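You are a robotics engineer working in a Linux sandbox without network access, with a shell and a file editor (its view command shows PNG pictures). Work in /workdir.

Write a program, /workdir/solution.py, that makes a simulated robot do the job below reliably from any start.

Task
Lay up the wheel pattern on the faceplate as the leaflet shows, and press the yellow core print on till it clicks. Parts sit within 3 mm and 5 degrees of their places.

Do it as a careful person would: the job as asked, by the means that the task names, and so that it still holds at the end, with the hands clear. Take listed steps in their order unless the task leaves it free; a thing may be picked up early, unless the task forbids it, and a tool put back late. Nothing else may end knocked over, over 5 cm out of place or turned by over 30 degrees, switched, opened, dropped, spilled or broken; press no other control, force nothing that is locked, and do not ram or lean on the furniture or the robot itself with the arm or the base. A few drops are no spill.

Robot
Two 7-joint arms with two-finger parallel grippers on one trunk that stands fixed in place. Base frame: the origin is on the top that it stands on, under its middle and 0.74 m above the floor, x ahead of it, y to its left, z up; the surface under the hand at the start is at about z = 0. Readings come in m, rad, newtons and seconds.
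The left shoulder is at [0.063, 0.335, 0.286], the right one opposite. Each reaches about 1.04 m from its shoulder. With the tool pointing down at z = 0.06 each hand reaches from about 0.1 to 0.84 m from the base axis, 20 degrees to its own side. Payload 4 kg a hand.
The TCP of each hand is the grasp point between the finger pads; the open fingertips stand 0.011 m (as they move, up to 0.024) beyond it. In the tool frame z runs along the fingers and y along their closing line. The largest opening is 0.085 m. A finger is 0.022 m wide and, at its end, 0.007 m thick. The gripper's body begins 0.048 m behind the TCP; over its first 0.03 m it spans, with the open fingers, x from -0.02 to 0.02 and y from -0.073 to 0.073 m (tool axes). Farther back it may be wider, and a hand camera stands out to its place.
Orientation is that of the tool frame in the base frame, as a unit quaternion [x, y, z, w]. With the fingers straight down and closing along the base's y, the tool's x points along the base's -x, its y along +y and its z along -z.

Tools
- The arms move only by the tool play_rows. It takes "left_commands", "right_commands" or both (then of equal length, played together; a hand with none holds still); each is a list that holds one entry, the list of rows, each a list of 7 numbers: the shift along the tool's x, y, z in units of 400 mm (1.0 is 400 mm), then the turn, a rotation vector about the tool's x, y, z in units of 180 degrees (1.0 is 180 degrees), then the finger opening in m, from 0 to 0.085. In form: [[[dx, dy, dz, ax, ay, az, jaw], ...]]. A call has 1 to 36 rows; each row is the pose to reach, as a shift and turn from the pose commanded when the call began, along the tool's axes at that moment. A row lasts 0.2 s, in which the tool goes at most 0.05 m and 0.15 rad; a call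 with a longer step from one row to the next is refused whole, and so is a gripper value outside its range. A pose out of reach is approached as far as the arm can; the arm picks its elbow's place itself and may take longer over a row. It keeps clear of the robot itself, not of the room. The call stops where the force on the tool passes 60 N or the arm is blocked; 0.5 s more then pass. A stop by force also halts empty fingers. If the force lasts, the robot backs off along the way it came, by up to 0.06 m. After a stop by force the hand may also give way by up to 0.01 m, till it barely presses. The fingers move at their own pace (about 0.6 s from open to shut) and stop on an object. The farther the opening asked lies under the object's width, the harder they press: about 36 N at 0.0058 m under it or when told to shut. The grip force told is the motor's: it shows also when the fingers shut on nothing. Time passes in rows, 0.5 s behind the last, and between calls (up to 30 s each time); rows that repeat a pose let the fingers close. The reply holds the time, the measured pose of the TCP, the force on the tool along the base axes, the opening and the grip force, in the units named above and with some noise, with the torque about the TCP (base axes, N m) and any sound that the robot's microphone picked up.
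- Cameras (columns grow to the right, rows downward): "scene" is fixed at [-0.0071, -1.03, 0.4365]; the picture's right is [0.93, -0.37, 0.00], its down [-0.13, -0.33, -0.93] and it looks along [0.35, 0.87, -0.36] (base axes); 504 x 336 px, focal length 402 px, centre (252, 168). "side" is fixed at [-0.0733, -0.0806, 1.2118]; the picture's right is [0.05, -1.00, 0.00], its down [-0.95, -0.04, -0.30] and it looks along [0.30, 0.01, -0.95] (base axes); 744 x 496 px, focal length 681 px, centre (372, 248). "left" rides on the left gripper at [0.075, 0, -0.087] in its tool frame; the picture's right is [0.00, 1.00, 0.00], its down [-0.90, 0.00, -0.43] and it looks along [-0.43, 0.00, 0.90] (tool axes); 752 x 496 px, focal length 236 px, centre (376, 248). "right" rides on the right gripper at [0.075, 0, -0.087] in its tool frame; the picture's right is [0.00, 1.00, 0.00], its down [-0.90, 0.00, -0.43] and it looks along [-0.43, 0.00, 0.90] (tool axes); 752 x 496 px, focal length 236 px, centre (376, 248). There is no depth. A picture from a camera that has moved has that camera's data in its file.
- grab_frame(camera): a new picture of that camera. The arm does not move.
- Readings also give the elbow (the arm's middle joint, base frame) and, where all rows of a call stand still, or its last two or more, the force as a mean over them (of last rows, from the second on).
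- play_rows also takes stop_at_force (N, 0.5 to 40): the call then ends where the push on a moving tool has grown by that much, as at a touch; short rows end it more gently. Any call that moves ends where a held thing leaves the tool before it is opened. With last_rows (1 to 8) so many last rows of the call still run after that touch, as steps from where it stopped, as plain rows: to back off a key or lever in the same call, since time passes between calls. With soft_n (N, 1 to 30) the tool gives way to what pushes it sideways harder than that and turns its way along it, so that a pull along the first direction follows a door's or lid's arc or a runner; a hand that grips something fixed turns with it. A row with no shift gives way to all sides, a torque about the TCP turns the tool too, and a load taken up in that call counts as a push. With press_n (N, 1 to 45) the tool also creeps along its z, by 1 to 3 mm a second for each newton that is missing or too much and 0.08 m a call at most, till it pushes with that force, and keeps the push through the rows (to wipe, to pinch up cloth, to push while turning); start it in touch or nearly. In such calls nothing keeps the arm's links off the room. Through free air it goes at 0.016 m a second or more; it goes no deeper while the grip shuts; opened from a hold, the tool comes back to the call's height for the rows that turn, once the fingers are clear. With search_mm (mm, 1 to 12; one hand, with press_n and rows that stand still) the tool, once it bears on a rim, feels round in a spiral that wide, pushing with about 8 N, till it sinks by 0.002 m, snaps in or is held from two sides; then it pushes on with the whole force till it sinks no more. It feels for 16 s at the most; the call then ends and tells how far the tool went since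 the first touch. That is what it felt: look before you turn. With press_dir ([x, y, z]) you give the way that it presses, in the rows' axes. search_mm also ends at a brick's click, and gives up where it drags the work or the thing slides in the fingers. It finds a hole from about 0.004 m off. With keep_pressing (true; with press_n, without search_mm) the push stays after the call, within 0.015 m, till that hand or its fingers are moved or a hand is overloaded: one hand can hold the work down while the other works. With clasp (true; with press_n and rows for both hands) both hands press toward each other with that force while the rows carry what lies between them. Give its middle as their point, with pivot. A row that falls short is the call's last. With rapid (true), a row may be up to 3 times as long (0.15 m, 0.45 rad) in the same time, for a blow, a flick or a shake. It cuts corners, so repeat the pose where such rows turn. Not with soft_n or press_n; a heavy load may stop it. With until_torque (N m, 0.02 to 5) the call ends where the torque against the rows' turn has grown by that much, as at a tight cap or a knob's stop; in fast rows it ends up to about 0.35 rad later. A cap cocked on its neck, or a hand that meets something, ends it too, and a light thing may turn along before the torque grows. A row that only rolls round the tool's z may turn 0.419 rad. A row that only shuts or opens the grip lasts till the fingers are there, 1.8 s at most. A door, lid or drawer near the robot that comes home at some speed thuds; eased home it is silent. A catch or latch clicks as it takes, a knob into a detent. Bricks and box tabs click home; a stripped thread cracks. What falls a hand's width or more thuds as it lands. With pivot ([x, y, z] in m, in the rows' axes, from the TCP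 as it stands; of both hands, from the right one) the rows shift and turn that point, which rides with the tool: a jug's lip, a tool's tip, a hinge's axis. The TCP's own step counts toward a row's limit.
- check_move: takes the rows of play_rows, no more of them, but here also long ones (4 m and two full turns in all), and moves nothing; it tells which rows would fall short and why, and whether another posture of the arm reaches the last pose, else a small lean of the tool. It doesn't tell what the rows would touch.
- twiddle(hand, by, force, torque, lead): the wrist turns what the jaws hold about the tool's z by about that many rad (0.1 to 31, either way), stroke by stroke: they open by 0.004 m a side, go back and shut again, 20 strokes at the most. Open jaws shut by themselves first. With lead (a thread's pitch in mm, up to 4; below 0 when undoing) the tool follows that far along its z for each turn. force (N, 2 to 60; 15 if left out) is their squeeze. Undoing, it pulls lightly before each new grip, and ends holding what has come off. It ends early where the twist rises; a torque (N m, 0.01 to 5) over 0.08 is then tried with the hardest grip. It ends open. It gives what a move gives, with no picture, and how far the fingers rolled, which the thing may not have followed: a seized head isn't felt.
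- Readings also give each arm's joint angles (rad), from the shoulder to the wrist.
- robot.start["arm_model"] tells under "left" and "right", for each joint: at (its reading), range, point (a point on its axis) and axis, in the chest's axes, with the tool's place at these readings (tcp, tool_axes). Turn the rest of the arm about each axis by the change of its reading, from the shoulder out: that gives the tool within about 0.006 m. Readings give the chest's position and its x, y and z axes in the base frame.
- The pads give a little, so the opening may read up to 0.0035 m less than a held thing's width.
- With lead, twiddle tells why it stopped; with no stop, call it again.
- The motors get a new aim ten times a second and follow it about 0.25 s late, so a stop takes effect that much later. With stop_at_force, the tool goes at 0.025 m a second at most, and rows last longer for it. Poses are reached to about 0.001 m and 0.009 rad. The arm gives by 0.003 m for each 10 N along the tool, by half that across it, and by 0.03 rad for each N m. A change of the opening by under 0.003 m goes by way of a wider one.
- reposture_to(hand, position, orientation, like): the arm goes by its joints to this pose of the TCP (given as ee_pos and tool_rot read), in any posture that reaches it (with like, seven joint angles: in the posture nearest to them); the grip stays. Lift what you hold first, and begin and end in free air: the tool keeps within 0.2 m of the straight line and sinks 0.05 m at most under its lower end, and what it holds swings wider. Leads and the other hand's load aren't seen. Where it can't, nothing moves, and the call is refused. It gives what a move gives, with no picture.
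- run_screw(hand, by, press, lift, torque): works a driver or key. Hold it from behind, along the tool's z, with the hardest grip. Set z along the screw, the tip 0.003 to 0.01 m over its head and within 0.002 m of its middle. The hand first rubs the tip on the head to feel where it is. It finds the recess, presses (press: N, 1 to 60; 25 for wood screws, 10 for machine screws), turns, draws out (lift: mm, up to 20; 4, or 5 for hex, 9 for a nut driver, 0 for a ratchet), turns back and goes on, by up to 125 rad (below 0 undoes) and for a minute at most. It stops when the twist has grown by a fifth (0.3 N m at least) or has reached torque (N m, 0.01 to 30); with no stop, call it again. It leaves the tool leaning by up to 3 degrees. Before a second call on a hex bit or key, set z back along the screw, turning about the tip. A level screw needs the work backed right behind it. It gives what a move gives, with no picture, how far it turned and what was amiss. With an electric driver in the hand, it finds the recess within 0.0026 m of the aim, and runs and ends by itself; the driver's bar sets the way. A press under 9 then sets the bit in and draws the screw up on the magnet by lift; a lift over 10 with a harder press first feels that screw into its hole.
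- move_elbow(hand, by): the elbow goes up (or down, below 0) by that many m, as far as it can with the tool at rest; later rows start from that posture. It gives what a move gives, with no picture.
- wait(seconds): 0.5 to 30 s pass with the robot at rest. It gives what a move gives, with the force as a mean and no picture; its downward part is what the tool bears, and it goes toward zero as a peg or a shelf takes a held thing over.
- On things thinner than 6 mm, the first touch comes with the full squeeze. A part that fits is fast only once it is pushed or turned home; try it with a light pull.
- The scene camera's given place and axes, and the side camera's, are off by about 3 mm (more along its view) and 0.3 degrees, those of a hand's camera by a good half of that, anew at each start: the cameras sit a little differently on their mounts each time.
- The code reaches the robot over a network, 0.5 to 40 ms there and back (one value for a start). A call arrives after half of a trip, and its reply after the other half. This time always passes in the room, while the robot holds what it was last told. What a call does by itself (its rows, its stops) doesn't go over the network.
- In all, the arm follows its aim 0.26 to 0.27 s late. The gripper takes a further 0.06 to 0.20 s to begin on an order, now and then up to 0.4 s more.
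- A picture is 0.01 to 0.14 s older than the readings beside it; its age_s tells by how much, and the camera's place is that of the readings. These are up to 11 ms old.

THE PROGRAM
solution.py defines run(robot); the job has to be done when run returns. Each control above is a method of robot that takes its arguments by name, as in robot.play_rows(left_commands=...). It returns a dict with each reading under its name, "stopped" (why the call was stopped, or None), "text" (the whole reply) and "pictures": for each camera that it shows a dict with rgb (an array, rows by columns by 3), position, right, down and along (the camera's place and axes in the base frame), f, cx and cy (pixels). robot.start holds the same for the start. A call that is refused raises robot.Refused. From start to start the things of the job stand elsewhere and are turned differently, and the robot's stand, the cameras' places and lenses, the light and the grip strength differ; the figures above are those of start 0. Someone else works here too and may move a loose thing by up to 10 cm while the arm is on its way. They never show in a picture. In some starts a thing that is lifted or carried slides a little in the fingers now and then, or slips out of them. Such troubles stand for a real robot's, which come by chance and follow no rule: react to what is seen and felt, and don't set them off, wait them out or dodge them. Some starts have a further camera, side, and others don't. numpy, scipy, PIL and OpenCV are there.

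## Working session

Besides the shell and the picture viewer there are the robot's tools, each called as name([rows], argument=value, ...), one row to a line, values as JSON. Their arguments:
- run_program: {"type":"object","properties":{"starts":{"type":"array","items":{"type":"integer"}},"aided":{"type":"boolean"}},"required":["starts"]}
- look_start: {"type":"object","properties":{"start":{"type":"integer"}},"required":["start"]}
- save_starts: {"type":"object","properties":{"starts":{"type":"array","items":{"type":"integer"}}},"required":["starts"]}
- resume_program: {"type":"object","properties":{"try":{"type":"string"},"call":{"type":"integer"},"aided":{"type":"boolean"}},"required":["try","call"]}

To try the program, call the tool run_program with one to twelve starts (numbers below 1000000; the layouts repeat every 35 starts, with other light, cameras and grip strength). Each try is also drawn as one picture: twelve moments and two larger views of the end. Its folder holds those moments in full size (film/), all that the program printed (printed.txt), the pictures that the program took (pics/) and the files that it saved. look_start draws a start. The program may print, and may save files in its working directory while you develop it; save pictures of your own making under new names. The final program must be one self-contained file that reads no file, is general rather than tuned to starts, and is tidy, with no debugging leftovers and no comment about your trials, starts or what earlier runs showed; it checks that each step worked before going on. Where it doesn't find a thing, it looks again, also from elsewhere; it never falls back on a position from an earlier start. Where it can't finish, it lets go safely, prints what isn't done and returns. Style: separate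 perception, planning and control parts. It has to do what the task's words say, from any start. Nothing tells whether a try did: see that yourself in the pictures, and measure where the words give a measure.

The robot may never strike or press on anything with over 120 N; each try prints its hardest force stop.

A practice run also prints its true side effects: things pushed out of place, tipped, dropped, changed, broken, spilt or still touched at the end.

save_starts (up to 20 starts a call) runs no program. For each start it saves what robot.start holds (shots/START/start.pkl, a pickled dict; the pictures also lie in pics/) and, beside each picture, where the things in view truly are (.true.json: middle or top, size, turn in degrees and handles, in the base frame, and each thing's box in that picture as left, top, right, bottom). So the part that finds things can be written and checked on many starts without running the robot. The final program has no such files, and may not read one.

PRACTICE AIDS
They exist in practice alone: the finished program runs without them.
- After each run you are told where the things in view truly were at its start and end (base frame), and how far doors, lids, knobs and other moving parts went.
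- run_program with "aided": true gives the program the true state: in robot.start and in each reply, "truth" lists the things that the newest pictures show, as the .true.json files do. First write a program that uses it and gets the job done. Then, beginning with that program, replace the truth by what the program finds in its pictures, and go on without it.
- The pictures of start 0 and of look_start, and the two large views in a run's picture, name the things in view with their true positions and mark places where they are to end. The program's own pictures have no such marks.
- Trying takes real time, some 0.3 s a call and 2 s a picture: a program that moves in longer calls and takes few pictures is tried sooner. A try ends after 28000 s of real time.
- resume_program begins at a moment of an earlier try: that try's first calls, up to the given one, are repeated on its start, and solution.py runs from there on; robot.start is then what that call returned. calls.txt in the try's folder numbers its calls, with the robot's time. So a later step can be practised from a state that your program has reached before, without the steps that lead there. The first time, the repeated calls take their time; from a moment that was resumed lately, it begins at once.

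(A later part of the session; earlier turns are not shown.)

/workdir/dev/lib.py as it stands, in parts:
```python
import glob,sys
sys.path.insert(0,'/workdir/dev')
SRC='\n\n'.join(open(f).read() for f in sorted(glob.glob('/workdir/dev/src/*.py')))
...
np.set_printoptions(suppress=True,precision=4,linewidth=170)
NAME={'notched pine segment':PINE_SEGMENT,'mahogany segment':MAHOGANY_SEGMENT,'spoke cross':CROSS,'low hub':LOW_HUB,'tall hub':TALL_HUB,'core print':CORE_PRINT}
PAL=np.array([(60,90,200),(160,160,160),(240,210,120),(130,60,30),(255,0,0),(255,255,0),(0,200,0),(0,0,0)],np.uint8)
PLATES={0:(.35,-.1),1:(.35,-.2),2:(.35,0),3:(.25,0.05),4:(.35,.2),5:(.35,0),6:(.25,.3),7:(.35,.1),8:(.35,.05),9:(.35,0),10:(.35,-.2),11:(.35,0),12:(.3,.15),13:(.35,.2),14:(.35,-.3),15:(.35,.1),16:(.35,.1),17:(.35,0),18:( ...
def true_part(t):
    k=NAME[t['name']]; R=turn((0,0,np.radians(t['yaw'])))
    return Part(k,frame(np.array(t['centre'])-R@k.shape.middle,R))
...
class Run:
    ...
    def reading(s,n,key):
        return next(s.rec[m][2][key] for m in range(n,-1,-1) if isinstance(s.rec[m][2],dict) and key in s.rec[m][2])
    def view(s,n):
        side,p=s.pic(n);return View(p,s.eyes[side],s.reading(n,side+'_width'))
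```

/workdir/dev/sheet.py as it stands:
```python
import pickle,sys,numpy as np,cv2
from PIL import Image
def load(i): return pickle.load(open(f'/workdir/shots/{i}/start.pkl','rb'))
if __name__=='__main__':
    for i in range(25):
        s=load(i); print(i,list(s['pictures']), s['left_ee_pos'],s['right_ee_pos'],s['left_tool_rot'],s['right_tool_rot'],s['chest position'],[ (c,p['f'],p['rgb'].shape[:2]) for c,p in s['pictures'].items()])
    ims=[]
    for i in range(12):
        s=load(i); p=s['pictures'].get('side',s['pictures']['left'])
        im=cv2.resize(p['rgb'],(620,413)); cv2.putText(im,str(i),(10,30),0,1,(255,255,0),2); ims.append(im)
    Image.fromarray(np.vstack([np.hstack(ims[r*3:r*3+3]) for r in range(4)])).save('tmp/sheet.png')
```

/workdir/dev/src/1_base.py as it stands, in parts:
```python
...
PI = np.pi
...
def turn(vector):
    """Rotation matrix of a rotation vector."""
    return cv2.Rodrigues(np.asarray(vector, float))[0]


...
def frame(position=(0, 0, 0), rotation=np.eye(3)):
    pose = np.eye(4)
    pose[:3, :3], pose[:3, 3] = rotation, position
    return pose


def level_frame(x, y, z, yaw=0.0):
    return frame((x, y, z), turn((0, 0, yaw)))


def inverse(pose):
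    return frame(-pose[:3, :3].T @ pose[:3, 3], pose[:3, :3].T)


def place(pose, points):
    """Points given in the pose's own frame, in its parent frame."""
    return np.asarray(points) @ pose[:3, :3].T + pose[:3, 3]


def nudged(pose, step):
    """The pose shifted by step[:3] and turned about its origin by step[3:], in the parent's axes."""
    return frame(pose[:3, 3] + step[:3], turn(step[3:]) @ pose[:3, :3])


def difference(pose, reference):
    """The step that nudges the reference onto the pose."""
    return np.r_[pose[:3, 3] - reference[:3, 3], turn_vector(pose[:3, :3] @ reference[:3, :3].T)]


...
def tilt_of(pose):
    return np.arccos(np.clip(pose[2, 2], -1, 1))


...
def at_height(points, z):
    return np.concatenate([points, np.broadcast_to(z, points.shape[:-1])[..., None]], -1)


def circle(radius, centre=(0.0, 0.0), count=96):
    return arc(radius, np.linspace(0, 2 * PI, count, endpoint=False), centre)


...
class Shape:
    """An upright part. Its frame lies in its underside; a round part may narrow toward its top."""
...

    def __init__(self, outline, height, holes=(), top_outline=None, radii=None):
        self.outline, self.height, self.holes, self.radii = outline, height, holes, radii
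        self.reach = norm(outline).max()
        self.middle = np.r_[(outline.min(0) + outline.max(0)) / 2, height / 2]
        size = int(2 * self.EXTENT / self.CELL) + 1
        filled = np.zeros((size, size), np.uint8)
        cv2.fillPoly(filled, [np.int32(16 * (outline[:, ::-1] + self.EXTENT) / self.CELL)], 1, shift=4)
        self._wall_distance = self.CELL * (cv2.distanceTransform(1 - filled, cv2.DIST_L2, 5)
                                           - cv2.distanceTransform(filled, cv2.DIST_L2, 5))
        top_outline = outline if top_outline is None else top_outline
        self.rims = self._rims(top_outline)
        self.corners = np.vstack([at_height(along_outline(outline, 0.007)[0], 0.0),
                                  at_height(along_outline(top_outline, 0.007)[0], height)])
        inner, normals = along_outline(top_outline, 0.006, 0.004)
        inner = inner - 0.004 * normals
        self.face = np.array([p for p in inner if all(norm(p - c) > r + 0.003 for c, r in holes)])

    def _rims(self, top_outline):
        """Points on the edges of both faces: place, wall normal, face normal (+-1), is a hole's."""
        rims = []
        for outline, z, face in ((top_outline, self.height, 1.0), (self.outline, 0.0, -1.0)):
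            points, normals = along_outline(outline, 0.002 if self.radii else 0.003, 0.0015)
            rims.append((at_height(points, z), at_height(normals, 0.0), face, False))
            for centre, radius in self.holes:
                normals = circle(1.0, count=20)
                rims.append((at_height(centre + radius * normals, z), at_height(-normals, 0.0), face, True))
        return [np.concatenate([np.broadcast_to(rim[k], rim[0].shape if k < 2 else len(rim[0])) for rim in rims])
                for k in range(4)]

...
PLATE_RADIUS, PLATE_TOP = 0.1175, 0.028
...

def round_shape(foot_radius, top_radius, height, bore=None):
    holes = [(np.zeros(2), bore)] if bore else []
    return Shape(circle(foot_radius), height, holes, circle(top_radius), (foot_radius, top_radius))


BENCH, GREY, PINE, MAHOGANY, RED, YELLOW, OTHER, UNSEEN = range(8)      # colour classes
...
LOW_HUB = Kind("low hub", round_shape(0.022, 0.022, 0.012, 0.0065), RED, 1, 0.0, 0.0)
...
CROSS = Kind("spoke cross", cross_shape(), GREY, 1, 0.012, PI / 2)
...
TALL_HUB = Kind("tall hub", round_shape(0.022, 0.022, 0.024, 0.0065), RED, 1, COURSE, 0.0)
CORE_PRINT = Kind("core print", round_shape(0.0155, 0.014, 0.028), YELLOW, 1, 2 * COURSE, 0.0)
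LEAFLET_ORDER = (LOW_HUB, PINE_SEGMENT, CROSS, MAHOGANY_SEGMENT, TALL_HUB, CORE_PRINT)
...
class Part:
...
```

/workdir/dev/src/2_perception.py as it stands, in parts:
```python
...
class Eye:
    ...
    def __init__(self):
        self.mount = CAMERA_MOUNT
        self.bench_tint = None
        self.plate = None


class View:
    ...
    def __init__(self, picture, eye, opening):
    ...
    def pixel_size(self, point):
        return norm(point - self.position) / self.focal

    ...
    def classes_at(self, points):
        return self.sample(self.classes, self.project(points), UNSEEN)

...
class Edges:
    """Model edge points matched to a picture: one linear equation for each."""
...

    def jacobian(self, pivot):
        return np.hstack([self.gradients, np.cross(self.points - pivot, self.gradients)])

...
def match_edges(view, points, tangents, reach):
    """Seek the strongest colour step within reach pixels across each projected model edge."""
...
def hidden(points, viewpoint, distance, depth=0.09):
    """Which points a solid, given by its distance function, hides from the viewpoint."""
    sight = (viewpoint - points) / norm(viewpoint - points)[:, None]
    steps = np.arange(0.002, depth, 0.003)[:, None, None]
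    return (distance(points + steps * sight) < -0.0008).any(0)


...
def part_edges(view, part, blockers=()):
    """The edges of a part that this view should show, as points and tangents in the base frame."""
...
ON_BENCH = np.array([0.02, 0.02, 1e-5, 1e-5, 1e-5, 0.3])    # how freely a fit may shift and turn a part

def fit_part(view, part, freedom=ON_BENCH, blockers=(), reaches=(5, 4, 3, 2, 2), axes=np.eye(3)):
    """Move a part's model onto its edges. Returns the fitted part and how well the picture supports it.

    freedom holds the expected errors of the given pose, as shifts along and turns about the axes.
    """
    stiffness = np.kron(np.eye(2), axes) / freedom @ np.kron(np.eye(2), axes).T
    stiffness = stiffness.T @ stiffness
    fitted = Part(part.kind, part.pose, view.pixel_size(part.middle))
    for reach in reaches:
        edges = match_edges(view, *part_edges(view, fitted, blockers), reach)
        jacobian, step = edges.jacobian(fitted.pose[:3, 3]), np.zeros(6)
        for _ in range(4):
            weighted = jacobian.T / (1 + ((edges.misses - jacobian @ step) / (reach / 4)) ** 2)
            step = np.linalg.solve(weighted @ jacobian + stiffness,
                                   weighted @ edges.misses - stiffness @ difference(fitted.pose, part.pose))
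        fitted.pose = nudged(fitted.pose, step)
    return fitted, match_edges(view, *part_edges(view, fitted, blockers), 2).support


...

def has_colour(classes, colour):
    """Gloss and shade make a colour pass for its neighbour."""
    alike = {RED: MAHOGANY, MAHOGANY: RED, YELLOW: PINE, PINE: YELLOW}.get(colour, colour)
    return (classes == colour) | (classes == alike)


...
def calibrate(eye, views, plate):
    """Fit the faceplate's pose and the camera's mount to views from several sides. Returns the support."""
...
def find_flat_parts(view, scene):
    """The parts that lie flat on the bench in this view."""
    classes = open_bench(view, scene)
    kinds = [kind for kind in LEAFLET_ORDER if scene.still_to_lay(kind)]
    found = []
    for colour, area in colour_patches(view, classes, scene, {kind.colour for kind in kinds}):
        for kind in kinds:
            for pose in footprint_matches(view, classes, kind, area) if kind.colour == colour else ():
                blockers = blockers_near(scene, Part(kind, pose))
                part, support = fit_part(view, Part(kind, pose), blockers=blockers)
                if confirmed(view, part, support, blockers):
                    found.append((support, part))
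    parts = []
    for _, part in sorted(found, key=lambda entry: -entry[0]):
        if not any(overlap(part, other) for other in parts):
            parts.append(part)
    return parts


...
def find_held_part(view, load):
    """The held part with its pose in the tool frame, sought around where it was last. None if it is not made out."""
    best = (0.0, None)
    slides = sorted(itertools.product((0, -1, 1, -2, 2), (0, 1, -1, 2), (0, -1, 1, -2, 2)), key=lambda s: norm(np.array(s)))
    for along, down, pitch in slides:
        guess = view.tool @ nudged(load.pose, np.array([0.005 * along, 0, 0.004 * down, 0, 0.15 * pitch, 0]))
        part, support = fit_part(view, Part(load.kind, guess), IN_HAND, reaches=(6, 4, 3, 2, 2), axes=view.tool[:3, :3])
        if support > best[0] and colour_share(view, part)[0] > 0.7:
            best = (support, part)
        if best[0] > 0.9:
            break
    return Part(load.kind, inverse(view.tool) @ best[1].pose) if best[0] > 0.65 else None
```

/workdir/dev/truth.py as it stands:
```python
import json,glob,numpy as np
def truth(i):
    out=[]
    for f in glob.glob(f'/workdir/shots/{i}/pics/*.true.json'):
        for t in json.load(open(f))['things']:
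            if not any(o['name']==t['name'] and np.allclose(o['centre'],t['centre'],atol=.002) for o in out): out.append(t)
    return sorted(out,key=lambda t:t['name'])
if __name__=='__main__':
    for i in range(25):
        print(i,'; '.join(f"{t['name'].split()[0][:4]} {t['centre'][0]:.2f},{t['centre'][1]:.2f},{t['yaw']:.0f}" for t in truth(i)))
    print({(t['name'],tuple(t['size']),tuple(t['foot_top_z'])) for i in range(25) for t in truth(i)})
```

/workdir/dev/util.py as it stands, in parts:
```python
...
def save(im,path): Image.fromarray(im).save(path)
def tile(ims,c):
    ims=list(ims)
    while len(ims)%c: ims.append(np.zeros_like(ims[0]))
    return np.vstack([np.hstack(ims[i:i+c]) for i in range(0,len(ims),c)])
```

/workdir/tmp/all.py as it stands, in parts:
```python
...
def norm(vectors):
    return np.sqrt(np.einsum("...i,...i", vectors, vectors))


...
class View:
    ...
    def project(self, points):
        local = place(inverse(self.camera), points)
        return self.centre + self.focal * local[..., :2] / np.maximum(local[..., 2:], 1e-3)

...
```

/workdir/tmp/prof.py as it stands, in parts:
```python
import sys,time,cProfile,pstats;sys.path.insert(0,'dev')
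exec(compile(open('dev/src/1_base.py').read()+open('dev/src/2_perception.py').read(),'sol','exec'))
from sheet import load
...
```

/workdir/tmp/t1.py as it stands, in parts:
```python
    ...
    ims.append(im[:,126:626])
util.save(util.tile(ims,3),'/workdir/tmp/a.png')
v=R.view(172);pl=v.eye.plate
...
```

```bash
cd /workdir; cut -c1-170 runs/012_start7/printed.txt | head -52
```

```text
{'press_n': 5, 'soft_n': 1.5} (1.5, 0)
    over 99.8 [0.3532 0.1017 0.117 ] [-0.1 -0.1] ([0.354, 0.102, 0.099], 0) [-0.3  0.4 -0.4] 
    entry 101.4 [0.3532 0.1021 0.1139] [-0.1 -0.1] ([0.354, 0.103, 0.096], 0) [-0.5 -0.4  0.3] stopped in row 5 (
    press 103.1 [0.3538 0.1024 0.1131] [-0.1 -0. ] ([0.355, 0.103, 0.096], 4) [0.02, -0.69, 3.84] 
    press 108.1 [0.3541 0.1026 0.1112] [-0.1  0.2] ([0.355, 0.103, 0.094], 16) [0.77, -0.26, 4.52] 
t_finger_force: 28.5
right_joint angles: [0.67, 0.768, -0.525, 1.499, 0.433, 0.99, -0.792]
right_elbow: [0.2915, -0.1525, 0.5906]
right joints allow a turn about the tool's z of: [3.316, -4.363]
chest position: [0.0, 0.0, 0.2857]
chest axes: [[1.0, 0.0, 0.0001], [0.0, 1.0, 0.0], [-0.0001, 0.0, 1.0]]
    relax 109.4 [0.354  0.1026 0.1112] [-0.1  0.2] ([0.355, 0.103, 0.094], 16) [0.52, -0.21, 5.06] 
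    up 110.5 [0.352  0.1026 0.1221] [-0.1  0.1] ([0.353, 0.103, 0.105], 16) [-0.2 -0.6 -0.4] 
    levelled 115.2 [0.3042 0.0999 0.0504] [-0.   0.1] ([0.304, 0.1, 0.034], 1) [-3.6 -3.4 11.1] 
{'press_n': 5, 'soft_n': 1.5} (-1.5, 0)
    over 119.1 [0.3482 0.0986 0.1159] [0. 0.] ([0.348, 0.099, 0.1], 1) [-1.   0.3  0.2] 
    entry 121.9 [0.3494 0.0999 0.1051] [0.1 0.3] ([0.349, 0.1, 0.089], 1) [3.2 1.  0.5] 
    press 123.6 [0.3496 0.0997 0.0955] [0. 0.] ([0.349, 0.1, 0.079], 1) [1.17, 0.76, 0.49] 
    press 128.6 [0.3495 0.1003 0.0504] [0. 0.] ([0.349, 0.1, 0.034], 1) [0.19, 0.21, -0.12] 
    relax 129.9 [0.3495 0.1003 0.0504] [0. 0.] ([0.349, 0.1, 0.034], 1) [0.14, 0.65, 2.35] 
    up 132.2 [0.35   0.0999 0.1258] [0. 0.] ([0.35, 0.1, 0.11], 1) [-0.6 -0.4 -0.2] 
{'press_n': 5, 'soft_n': 1.5} (2.2, 0)
    over 133.4 [0.3514 0.1016 0.1158] [0. 0.] ([0.351, 0.102, 0.1], 1) [-0.1  0.5 -0.2] 
    entry 135.3 [0.3513 0.1011 0.1099] [0. 0.] ([0.351, 0.101, 0.094], 1) [ 1.3  0.  -0.6] stopped in row 7 (
    press 137.1 [0.3505 0.1007 0.1059] [0. 0.] ([0.351, 0.101, 0.09], 1) [-1.33, -2.09, 2.2] 
    press 142.0 [0.3505 0.1003 0.0603] [0. 0.] ([0.35, 0.1, 0.044], 1) [-0.1, -0.01, -0.13] 
    relax 143.3 [0.3505 0.1005 0.0606] [0. 0.] ([0.35, 0.1, 0.045], 1) [-0.32, -0.23, -0.24] 
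    up 145.5 [0.3506 0.1009 0.1246] [0. 0.] ([0.35, 0.101, 0.109], 1) [-0.6  0.3 -0.1] 
{'press_n': 5, 'soft_n': 1.5} (0, 2)
    over 146.6 [0.3491 0.1021 0.1165] [0. 0.] ([0.349, 0.102, 0.101], 1) [1.2 0.4 0.4] 
    entry 148.7 [0.3495 0.1012 0.11  ] [-0.1 -0. ] ([0.349, 0.101, 0.094], 1) [ 0.8 -1.3  0.4] stopped in row 8 (
    press 150.5 [0.3495 0.1006 0.1064] [-0.1  0.1] ([0.35, 0.1, 0.09], 1) [1.1, -1.97, 1.64] 
    press 155.4 [0.3495 0.1002 0.0618] [-0.1 -0. ] ([0.349, 0.1, 0.046], 1) [0.66, -0.35, -0.08] 
    relax 156.8 [0.3496 0.1002 0.0617] [0. 0.] ([0.349, 0.1, 0.046], 1) [0.61, -0.41, -0.24] 
    up 158.9 [0.3492 0.0989 0.1246] [0.2 0.1] ([0.349, 0.099, 0.109], 1) [ 0.4  0.5 -0.4] 
{'press_n': 5, 'soft_n': 1.5} (0, -1.5)
    over 160.1 [0.3513 0.0998 0.1165] [0.1 0. ] ([0.351, 0.1, 0.101], 1) [ 0.4 -0.3  0.6] 
    entry 162.8 [0.3503 0.0995 0.1036] [0.1 0. ] ([0.35, 0.1, 0.088], 1) [-0.5 -0.8 -0.4] 
    press 164.6 [0.3505 0.0997 0.092 ] [0.1 0. ] ([0.35, 0.1, 0.076], 1) [-0.33, 0.17, 0.23] 
    press 169.5 [0.3503 0.0998 0.0504] [-0.   0.1] ([0.35, 0.1, 0.034], 1) [-0.45, 0.31, 0.56] 
    relax 170.8 [0.3503 0.0998 0.0504] [-0.   0.1] ([0.35, 0.1, 0.034], 1) [-1.71, -0.82, 5.83] 
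    up 173.2 [0.35   0.0976 0.1218] [-0.1 -0.1] ([0.35, 0.097, 0.106], 1) [-0.6  0.1 -0.5] 
{'press_n': 5} (1.5, 0)
    over 174.3 [0.3521 0.1022 0.1162] [-0.1 -0.1] ([0.352, 0.102, 0.1], 1) [-0.4  0.5  0.4] 
    entry 176.2 [0.3536 0.1015 0.1119] [-0.1 -0.1] ([0.353, 0.101, 0.096], 1) [-0.8 -0.3  0.2] stopped in row 7 (
    press 177.9 [0.3526 0.1022 0.1119] [-0.1 -0. ] ([0.353, 0.102, 0.096], 1) [0.76, -0.81, 4.09] 
    press 182.9 [0.3525 0.1024 0.1119] [-0.1 -0.1] ([0.352, 0.102, 0.096], 1) [0.54, -0.94, 4.85] 

right_finger_force: 28.5
right_joint angles: [0.716, 0.749, -0.445, 1.499, 0.363, 0.979, -0.738]
right_elbow: [0.2765, -0.1457, 0.5955]
right joints allow a turn about the tool's z of: [3.316, -4.363]
```

```bash
cd /workdir; cat > tmp/v1.py <<'E'
import sys; sys.path.insert(0,'/workdir/dev')
from lib import *
R=Run('/workdir/runs/011_start16')
c=np.array([0.503,-0.129,0.015])
ims=[]
for n in [n for n in R.pics if n>306]:
    v=R.view(n); d=norm(v.position-c); u=v.project(c)
    if d<0.3 and 40<u[0]<710 and 40<u[1]<450:
        im=cv2.getRectSubPix(v.rgb.astype(np.uint8),(80,80),(float(u[0]),float(u[1])))
        im=cv2.resize(im,None,fx=4,fy=4,interpolation=cv2.INTER_CUBIC)
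        cv2.putText(im,f'{n} {d:.2f}',(5,20),0,0.6,(0,255,0),2); ims.append(im)
print(len(ims))
util.save(util.tile(ims[:12],4),'/workdir/tmp/a.png')
E
python tmp/v1.py
```

```text
10
```

View /workdir/tmp/a.png

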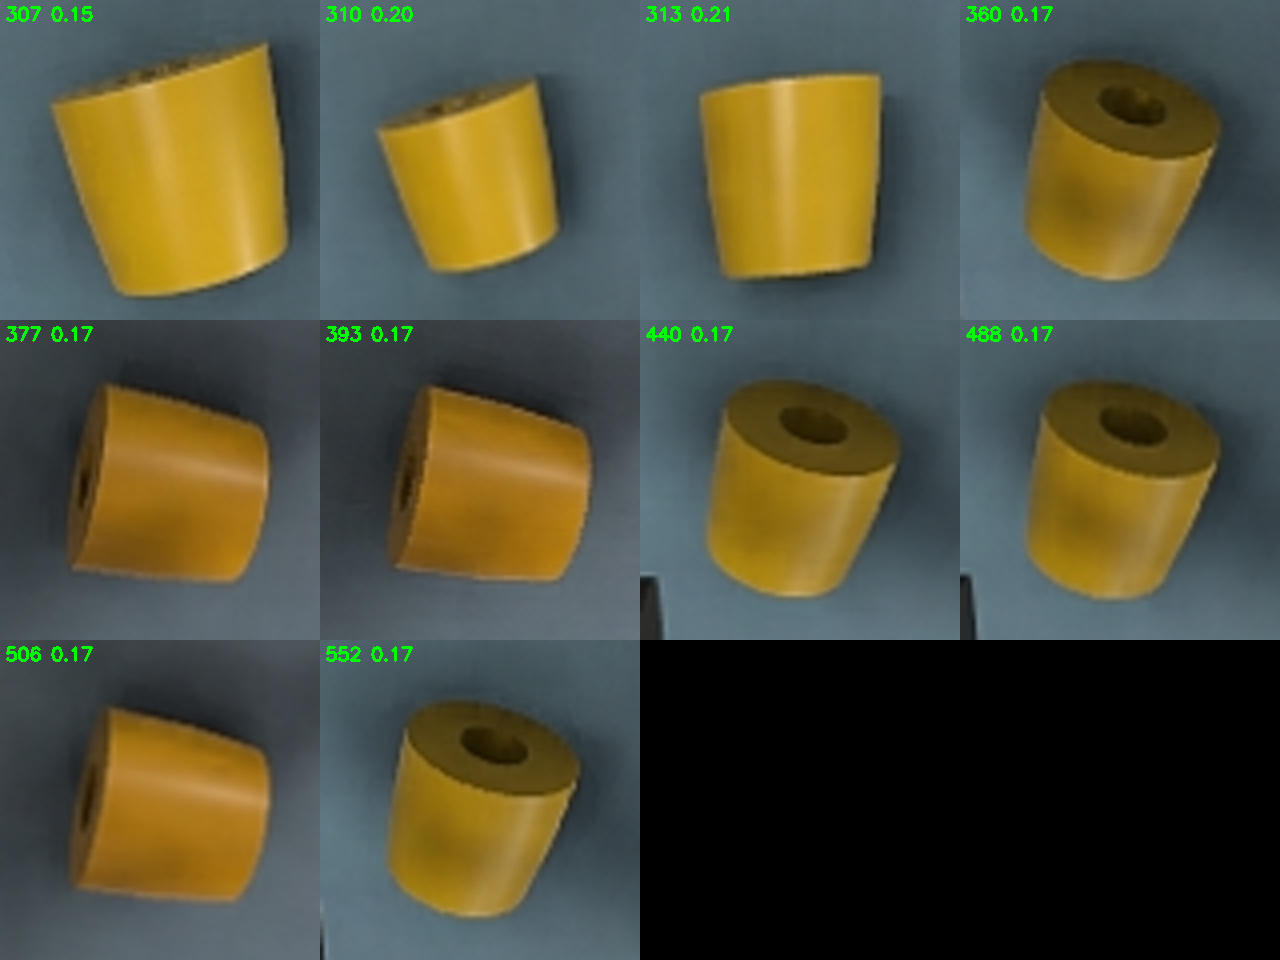

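```bash
cd /workdir; python - <<'E'
p='dev/src/2_perception.py'; s=open(p).read()
old=s[s.index("def fit_part("):s.index("def has_colour")]
new='''def fit_part(views, part, freedom=ON_BENCH, blockers=(), reaches=(5, 4, 3, 2, 2), axes=np.eye(3)):
    """Move a part's model onto its edges. Returns the fitted part and how well the pictures support it.

    freedom holds the expected errors of the given pose, as shifts along and turns about the axes.
    """
    stiffness = np.kron(np.eye(2), axes) / freedom @ np.kron(np.eye(2), axes).T
    stiffness = stiffness.T @ stiffness
    fitted = Part(part.kind, part.pose, min(view.pixel_size(part.middle) for view in views))

    def edges_within(reach):
        return Edges.joined([match_edges(view, *part_edges(view, fitted, blockers), reach) for view in views])

    for reach in reaches:
        edges = edges_within(reach)
        jacobian, step = edges.jacobian(fitted.pose[:3, 3]), np.zeros(6)
        for _ in range(4):
            weighted = jacobian.T / (1 + ((edges.misses - jacobian @ step) / (reach / 4)) ** 2)
            step = np.linalg.solve(weighted @ jacobian + stiffness,
                                   weighted @ edges.misses - stiffness @ difference(fitted.pose, part.pose))
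        fitted.pose = nudged(fitted.pose, step)
    return fitted, edges_within(2).support


def colour_share(view, part, blockers=()):
    """The share of the part's visible face that has its colour, and the share of the face that is visible."""
    shape = part.kind.shape
    viewpoint = place(inverse(part.pose), view.position)
    level = np.interp(viewpoint[2] / norm(viewpoint), (-0.6, -0.4, 0.4, 0.6), (0.0, 0.5, 0.5, 1.0))
    points = place(part.pose, at_height(shape.face, level * shape.height))
    classes = view.classes_at(points)
    seen = classes != UNSEEN
    for distance in blockers:
        seen &= ~hidden(points, view.position, distance)
    alike, same = has_colour(classes[seen], part.kind.colour), classes[seen] == part.kind.colour
    return min(alike.sum(), 2 * same.sum()) / max(seen.sum(), 1), seen.mean()


'''
s=s.replace(old,new)
s=s.replace('''    def jacobian(self, pivot):''','''    @classmethod
    def joined(cls, several):
        return cls(*(np.concatenate([getattr(edges, name) for edges in several])
                     for name in ("points", "gradients", "misses")), sum(edges.expected for edges in several))

    def jacobian(self, pivot):''')
s=s.replace("fit_part(view, Part(kind, pose), blockers=blockers)","fit_part([view], Part(kind, pose), blockers=blockers)")
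s=s.replace("fit_part(view, Part(load.kind, guess)","fit_part([view], Part(load.kind, guess)")
open(p,'w').write(s)
p='dev/src/1_base.py'; s=open(p).read()
s=s.replace('''    def __init__(self, outline, height, holes=(), top_outline=None, radii=None):
        self.outline, self.height, self.holes, self.radii = outline, height, holes, radii
''','''    def __init__(self, outline, height, holes=(), top_outline=None, radii=None, blind=False):
        self.outline, self.height, self.holes, self.radii = outline, height, holes, radii
        self.blind = blind                                  # the holes open only in the underside
''')
s=s.replace("            for centre, radius in self.holes:\n","            for centre, radius in () if self.blind and z else self.holes:\n")
s=s.replace('''def round_shape(foot_radius, top_radius, height, bore=None):
    holes = [(np.zeros(2), bore)] if bore else []
    return Shape(circle(foot_radius), height, holes, circle(top_radius), (foot_radius, top_radius))''','''def round_shape(foot_radius, top_radius, height, bore, blind=False):
    return Shape(circle(foot_radius), height, [(np.zeros(2), bore)], circle(top_radius), (foot_radius, top_radius), blind)''')
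s=s.replace("round_shape(0.0155, 0.014, 0.028)","round_shape(0.016, 0.013, 0.028, 0.0065, blind=True)")
open(p,'w').write(s)
p='dev/lib.py'; s=open(p).read()
s+='''    def calibrate(s,plate):
        """calibrate both eyes as the run did"""
        for side in s.eyes:
            first=next(n for n,(a,k,r) in enumerate(s.rec) if a=='play_rows' and 'stop_at_force' in k)
            ns=[n for n in s.pics[6:] if s.rec[n][1]['camera']==side and n<first][:3]
            calibrate(s.eyes[side],[s.view(n) for n in ns],plate)
    def truth(s,n):
        return [t for t in s.reading(n,'truth') if t['name'] in NAME]
'''
open(p,'w').write(s)
E
cat > tmp/v2.py <<'E'
import sys; sys.path.insert(0,'/workdir/dev')
from lib import *
from scipy.optimize import minimize
R=Run('/workdir/runs/011_start16'); R.calibrate(level_frame(*PLATES[16],PLATE_TOP))
V=[R.view(n) for n in (307,310,313,360,377,440)]
c=np.array([0.502,-0.127,0.015])
best=(0,None)
for a in np.radians(np.arange(0,360,15)):
    Rm=turn((0,0,a))@turn((0,np.radians(96),0))
    p,s=fit_part(V,Part(CORE_PRINT,frame(c-Rm@CORE_PRINT.shape.middle,Rm)),np.array([.01,.01,.01,.3,.3,.3]))
    print(round(np.degrees(a)),round(s,2),end='; ')
    if s>best[0]: best=(s,p)
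p=best[1]; print(p.middle,np.degrees(tilt_of(p.pose)))
def cost(x):
    k=replace(CORE_PRINT,shape=round_shape(*(x/1000),blind=True))
    q,s=fit_part(V,Part(k,p.pose),np.array([.01,.01,.01,.3,.3,.3]),reaches=(2,2,2))
    e=Edges.joined([match_edges(v,*part_edges(v,q),2) for v in V])
    return np.mean(np.log1p((e.misses/0.5)**2))
r=minimize(cost,[16,13,28,6.5],method='Nelder-Mead',options=dict(maxfev=80,initial_simplex=np.array([16,13,28,6.5])+np.vstack([np.zeros(4),np.eye(4)*.4])));print(r.x,r.fun)
E
python tmp/v2.py
```

```text
0 0.35; 15 0.5; 30 0.51; 45 0.49; 60 0.36; 75 0.34; 90 0.33; 105 0.43; 120 0.44; 135 0.38; 150 0.31; 165 0.35; 180 0.35; 195 0.69; 210 0.69; 225 0.72; 240 0.35; 255 0.29; 270 0.37; 285 0.39; 300 0.51; 315 0.51; 330 0.32; 345 0.3; [ 0.5017 -0.1279  0.016 ] 95.15652076584944
[15.9972 14.0756 27.9158  6.3132] 0.6797029034817815
```

```bash
cd /workdir; cat > tmp/v2.py <<'E'
import sys; sys.path.insert(0,'/workdir/dev')
from lib import *
from scipy.optimize import minimize
R=Run('/workdir/runs/011_start16'); R.calibrate(level_frame(*PLATES[16],PLATE_TOP))
for n in (307,310,313,360,377,440,552): print(n,[(t['centre'],t['yaw'],t['tilt']) for t in R.truth(n) if t['name']=='core print'])
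V=[R.view(n) for n in (313,360,440,552)]
c=np.array([0.502,-0.127,0.015])
Rm=turn((0,0,np.radians(210)))@turn((0,np.radians(96),0))
F=np.array([.01,.01,.01,.3,.3,.3])
p,s=fit_part(V,Part(CORE_PRINT,frame(c-Rm@CORE_PRINT.shape.middle,Rm)),F);print(s)
def fit(x):
    k=replace(CORE_PRINT,shape=round_shape(*(x/1000),blind=True))
    return fit_part(V,Part(k,p.pose),F,reaches=(2,2,2))
def cost(x):
    q,s=fit(x)
    e=Edges.joined([match_edges(v,*part_edges(v,q),2) for v in V])
    return np.mean(np.log1p((e.misses/0.5)**2))
x0=np.array([16,13,28,6.5])
r=minimize(cost,x0,method='Nelder-Mead',options=dict(maxfev=100,initial_simplex=x0+np.vstack([np.zeros(4),np.eye(4)*.4])));print(r.x,r.fun)
q,s=fit(r.x);print(q.middle,np.degrees(tilt_of(q.pose)),s)
ims=[]
for v in V:
    u=v.project(q.middle); K=6
    im=cv2.resize(cv2.getRectSubPix(v.rgb.astype(np.uint8),(64,64),(float(u[0]),float(u[1]))),None,fx=K,fy=K,interpolation=cv2.INTER_CUBIC)
    for w in (v.project(part_edges(v,q)[0])-u+32)*K: cv2.circle(im,tuple(np.int32(w)),1,(255,0,255),-1)
    ims.append(im)
util.save(util.tile(ims,4),'/workdir/tmp/a.png')
E
python tmp/v2.py
```

```text
307 [([0.503, -0.129, 0.016], 119.0, 97)]
310 [([0.502, -0.127, 0.015], 119.0, 96)]
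313 [([0.502, -0.127, 0.015], 119.0, 96)]
360 [([0.502, -0.127, 0.015], 119.0, 96)]
377 [([0.502, -0.127, 0.015], 119.0, 96)]
440 [([0.502, -0.127, 0.015], 119.0, 96)]
552 [([0.502, -0.127, 0.015], 119.0, 96)]
0.9101123595505618
[15.9647 14.0248 27.9939  6.2747] 0.21689114583738303
[ 0.5021 -0.128   0.0157] 96.40644070734135 0.9915254237288136
```

View /workdir/tmp/a.png

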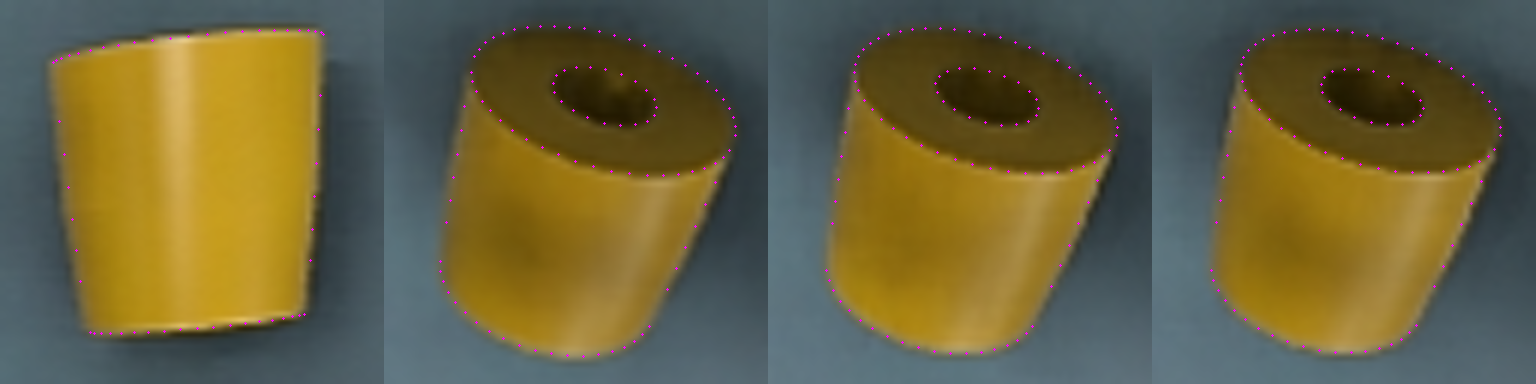

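```bash
cd /workdir; sed -i 's/round_shape(0.016, 0.013, 0.028, 0.0065, blind=True)/round_shape(0.016, 0.014, 0.028, 0.0063, blind=True)/' dev/src/1_base.py; cat > tmp/v2.py <<'E'
import sys; sys.path.insert(0,'/workdir/dev')
from lib import *
from scipy.optimize import minimize
data={LOW_HUB:[],TALL_HUB:[],CROSS:[]}
for st in (13,14,18,20,22):
    R=Run(f'/workdir/runs/011_start{st}'); R.calibrate(level_frame(*PLATES[st],PLATE_TOP))
    for n in R.pics[12:]:
        side=R.rec[n][1]['camera']; p=np.array(R.reading(n,side+'_ee_pos'))
        if R.reading(n,side+'_finger_force')>5: continue
        for t in R.truth(n):
            k=NAME[t['name']]
            if k in data and norm(np.array(t['centre'][:2])-p[:2])<0.02 and p[2]-t['centre'][2]<0.11:
                q=true_part(t)
                if q.pose[2,3]>0.01 and any(NAME[o['name']] in data and o['centre'][2]>t['centre'][2]+.003 and norm(np.array(o['centre'][:2])-p[:2])<.02 for o in R.truth(n)): continue
                data[k].append((R.view(n),q))
def cross(a,b,c,d):
    arm = np.array([(c, -a), (b, -a), (b, a), (c, a)])
    return Shape(np.vstack([arm @ turn((0, 0, k * PI / 2))[:2, :2].T for k in range(4)]), 0.012, [(np.zeros(2), d)])
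for k,mk,x0 in ((LOW_HUB,lambda x:round_shape(x[0],x[1],.012,x[2]),[22,22,6.5]),(TALL_HUB,lambda x:round_shape(x[0],x[1],.024,x[2]),[22,22,6.5]),(CROSS,lambda x:cross(*x),[8.5,79,19.8,6.6])):
  for high in (False,True):
    D=[(v,q) for v,q in data[k] if (q.pose[2,3]>.01)==high]
    def cost(x):
        kk=replace(k,shape=mk(x/1000)); out=[]
        for v,q in D:
            f,s=fit_part([v],Part(kk,q.pose),reaches=(3,2,2))
            out.append(np.mean(np.log1p((match_edges(v,*part_edges(v,f),2).misses/.5)**2)))
        return np.mean(out)
    x0=np.array(x0,float)
    r=minimize(cost,x0,method='Nelder-Mead',options=dict(maxfev=70,initial_simplex=x0+np.vstack([np.zeros(len(x0)),np.eye(len(x0))*.4])));print(k.name,high,len(D),r.x,round(r.fun,3),round(cost(x0),3))
    if k is CROSS and not high:
        v,q=D[0]; f,s=fit_part([v],q); u=v.project(f.middle); K=4
        im=cv2.resize(cv2.getRectSubPix(v.rgb.astype(np.uint8),(260,260),(float(u[0]),float(u[1]))),None,fx=K,fy=K,interpolation=cv2.INTER_CUBIC)
        for w in (v.project(part_edges(v,f)[0])-u+130)*K: cv2.circle(im,tuple(np.int32(w)),1,(255,0,255),-1)
        util.save(im,'/workdir/tmp/a.png')
E
python tmp/v2.py
```

```text
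low hub False 5 [21.7461 21.9671  6.2856] 0.138 0.215
low hub True 5 [21.5192 21.8235  6.3736] 0.335 0.498
tall hub False 5 [21.7774 21.9174  6.2918] 0.181 0.28
tall hub True 10 [21.8641 21.8025  6.4182] 0.498 0.569
spoke cross False 5 [ 8.6643 78.9504 19.786   6.6891] 0.253 0.334
spoke cross True 5 [ 8.5405 78.1698 20.0142  7.0352] 0.474 0.529
```

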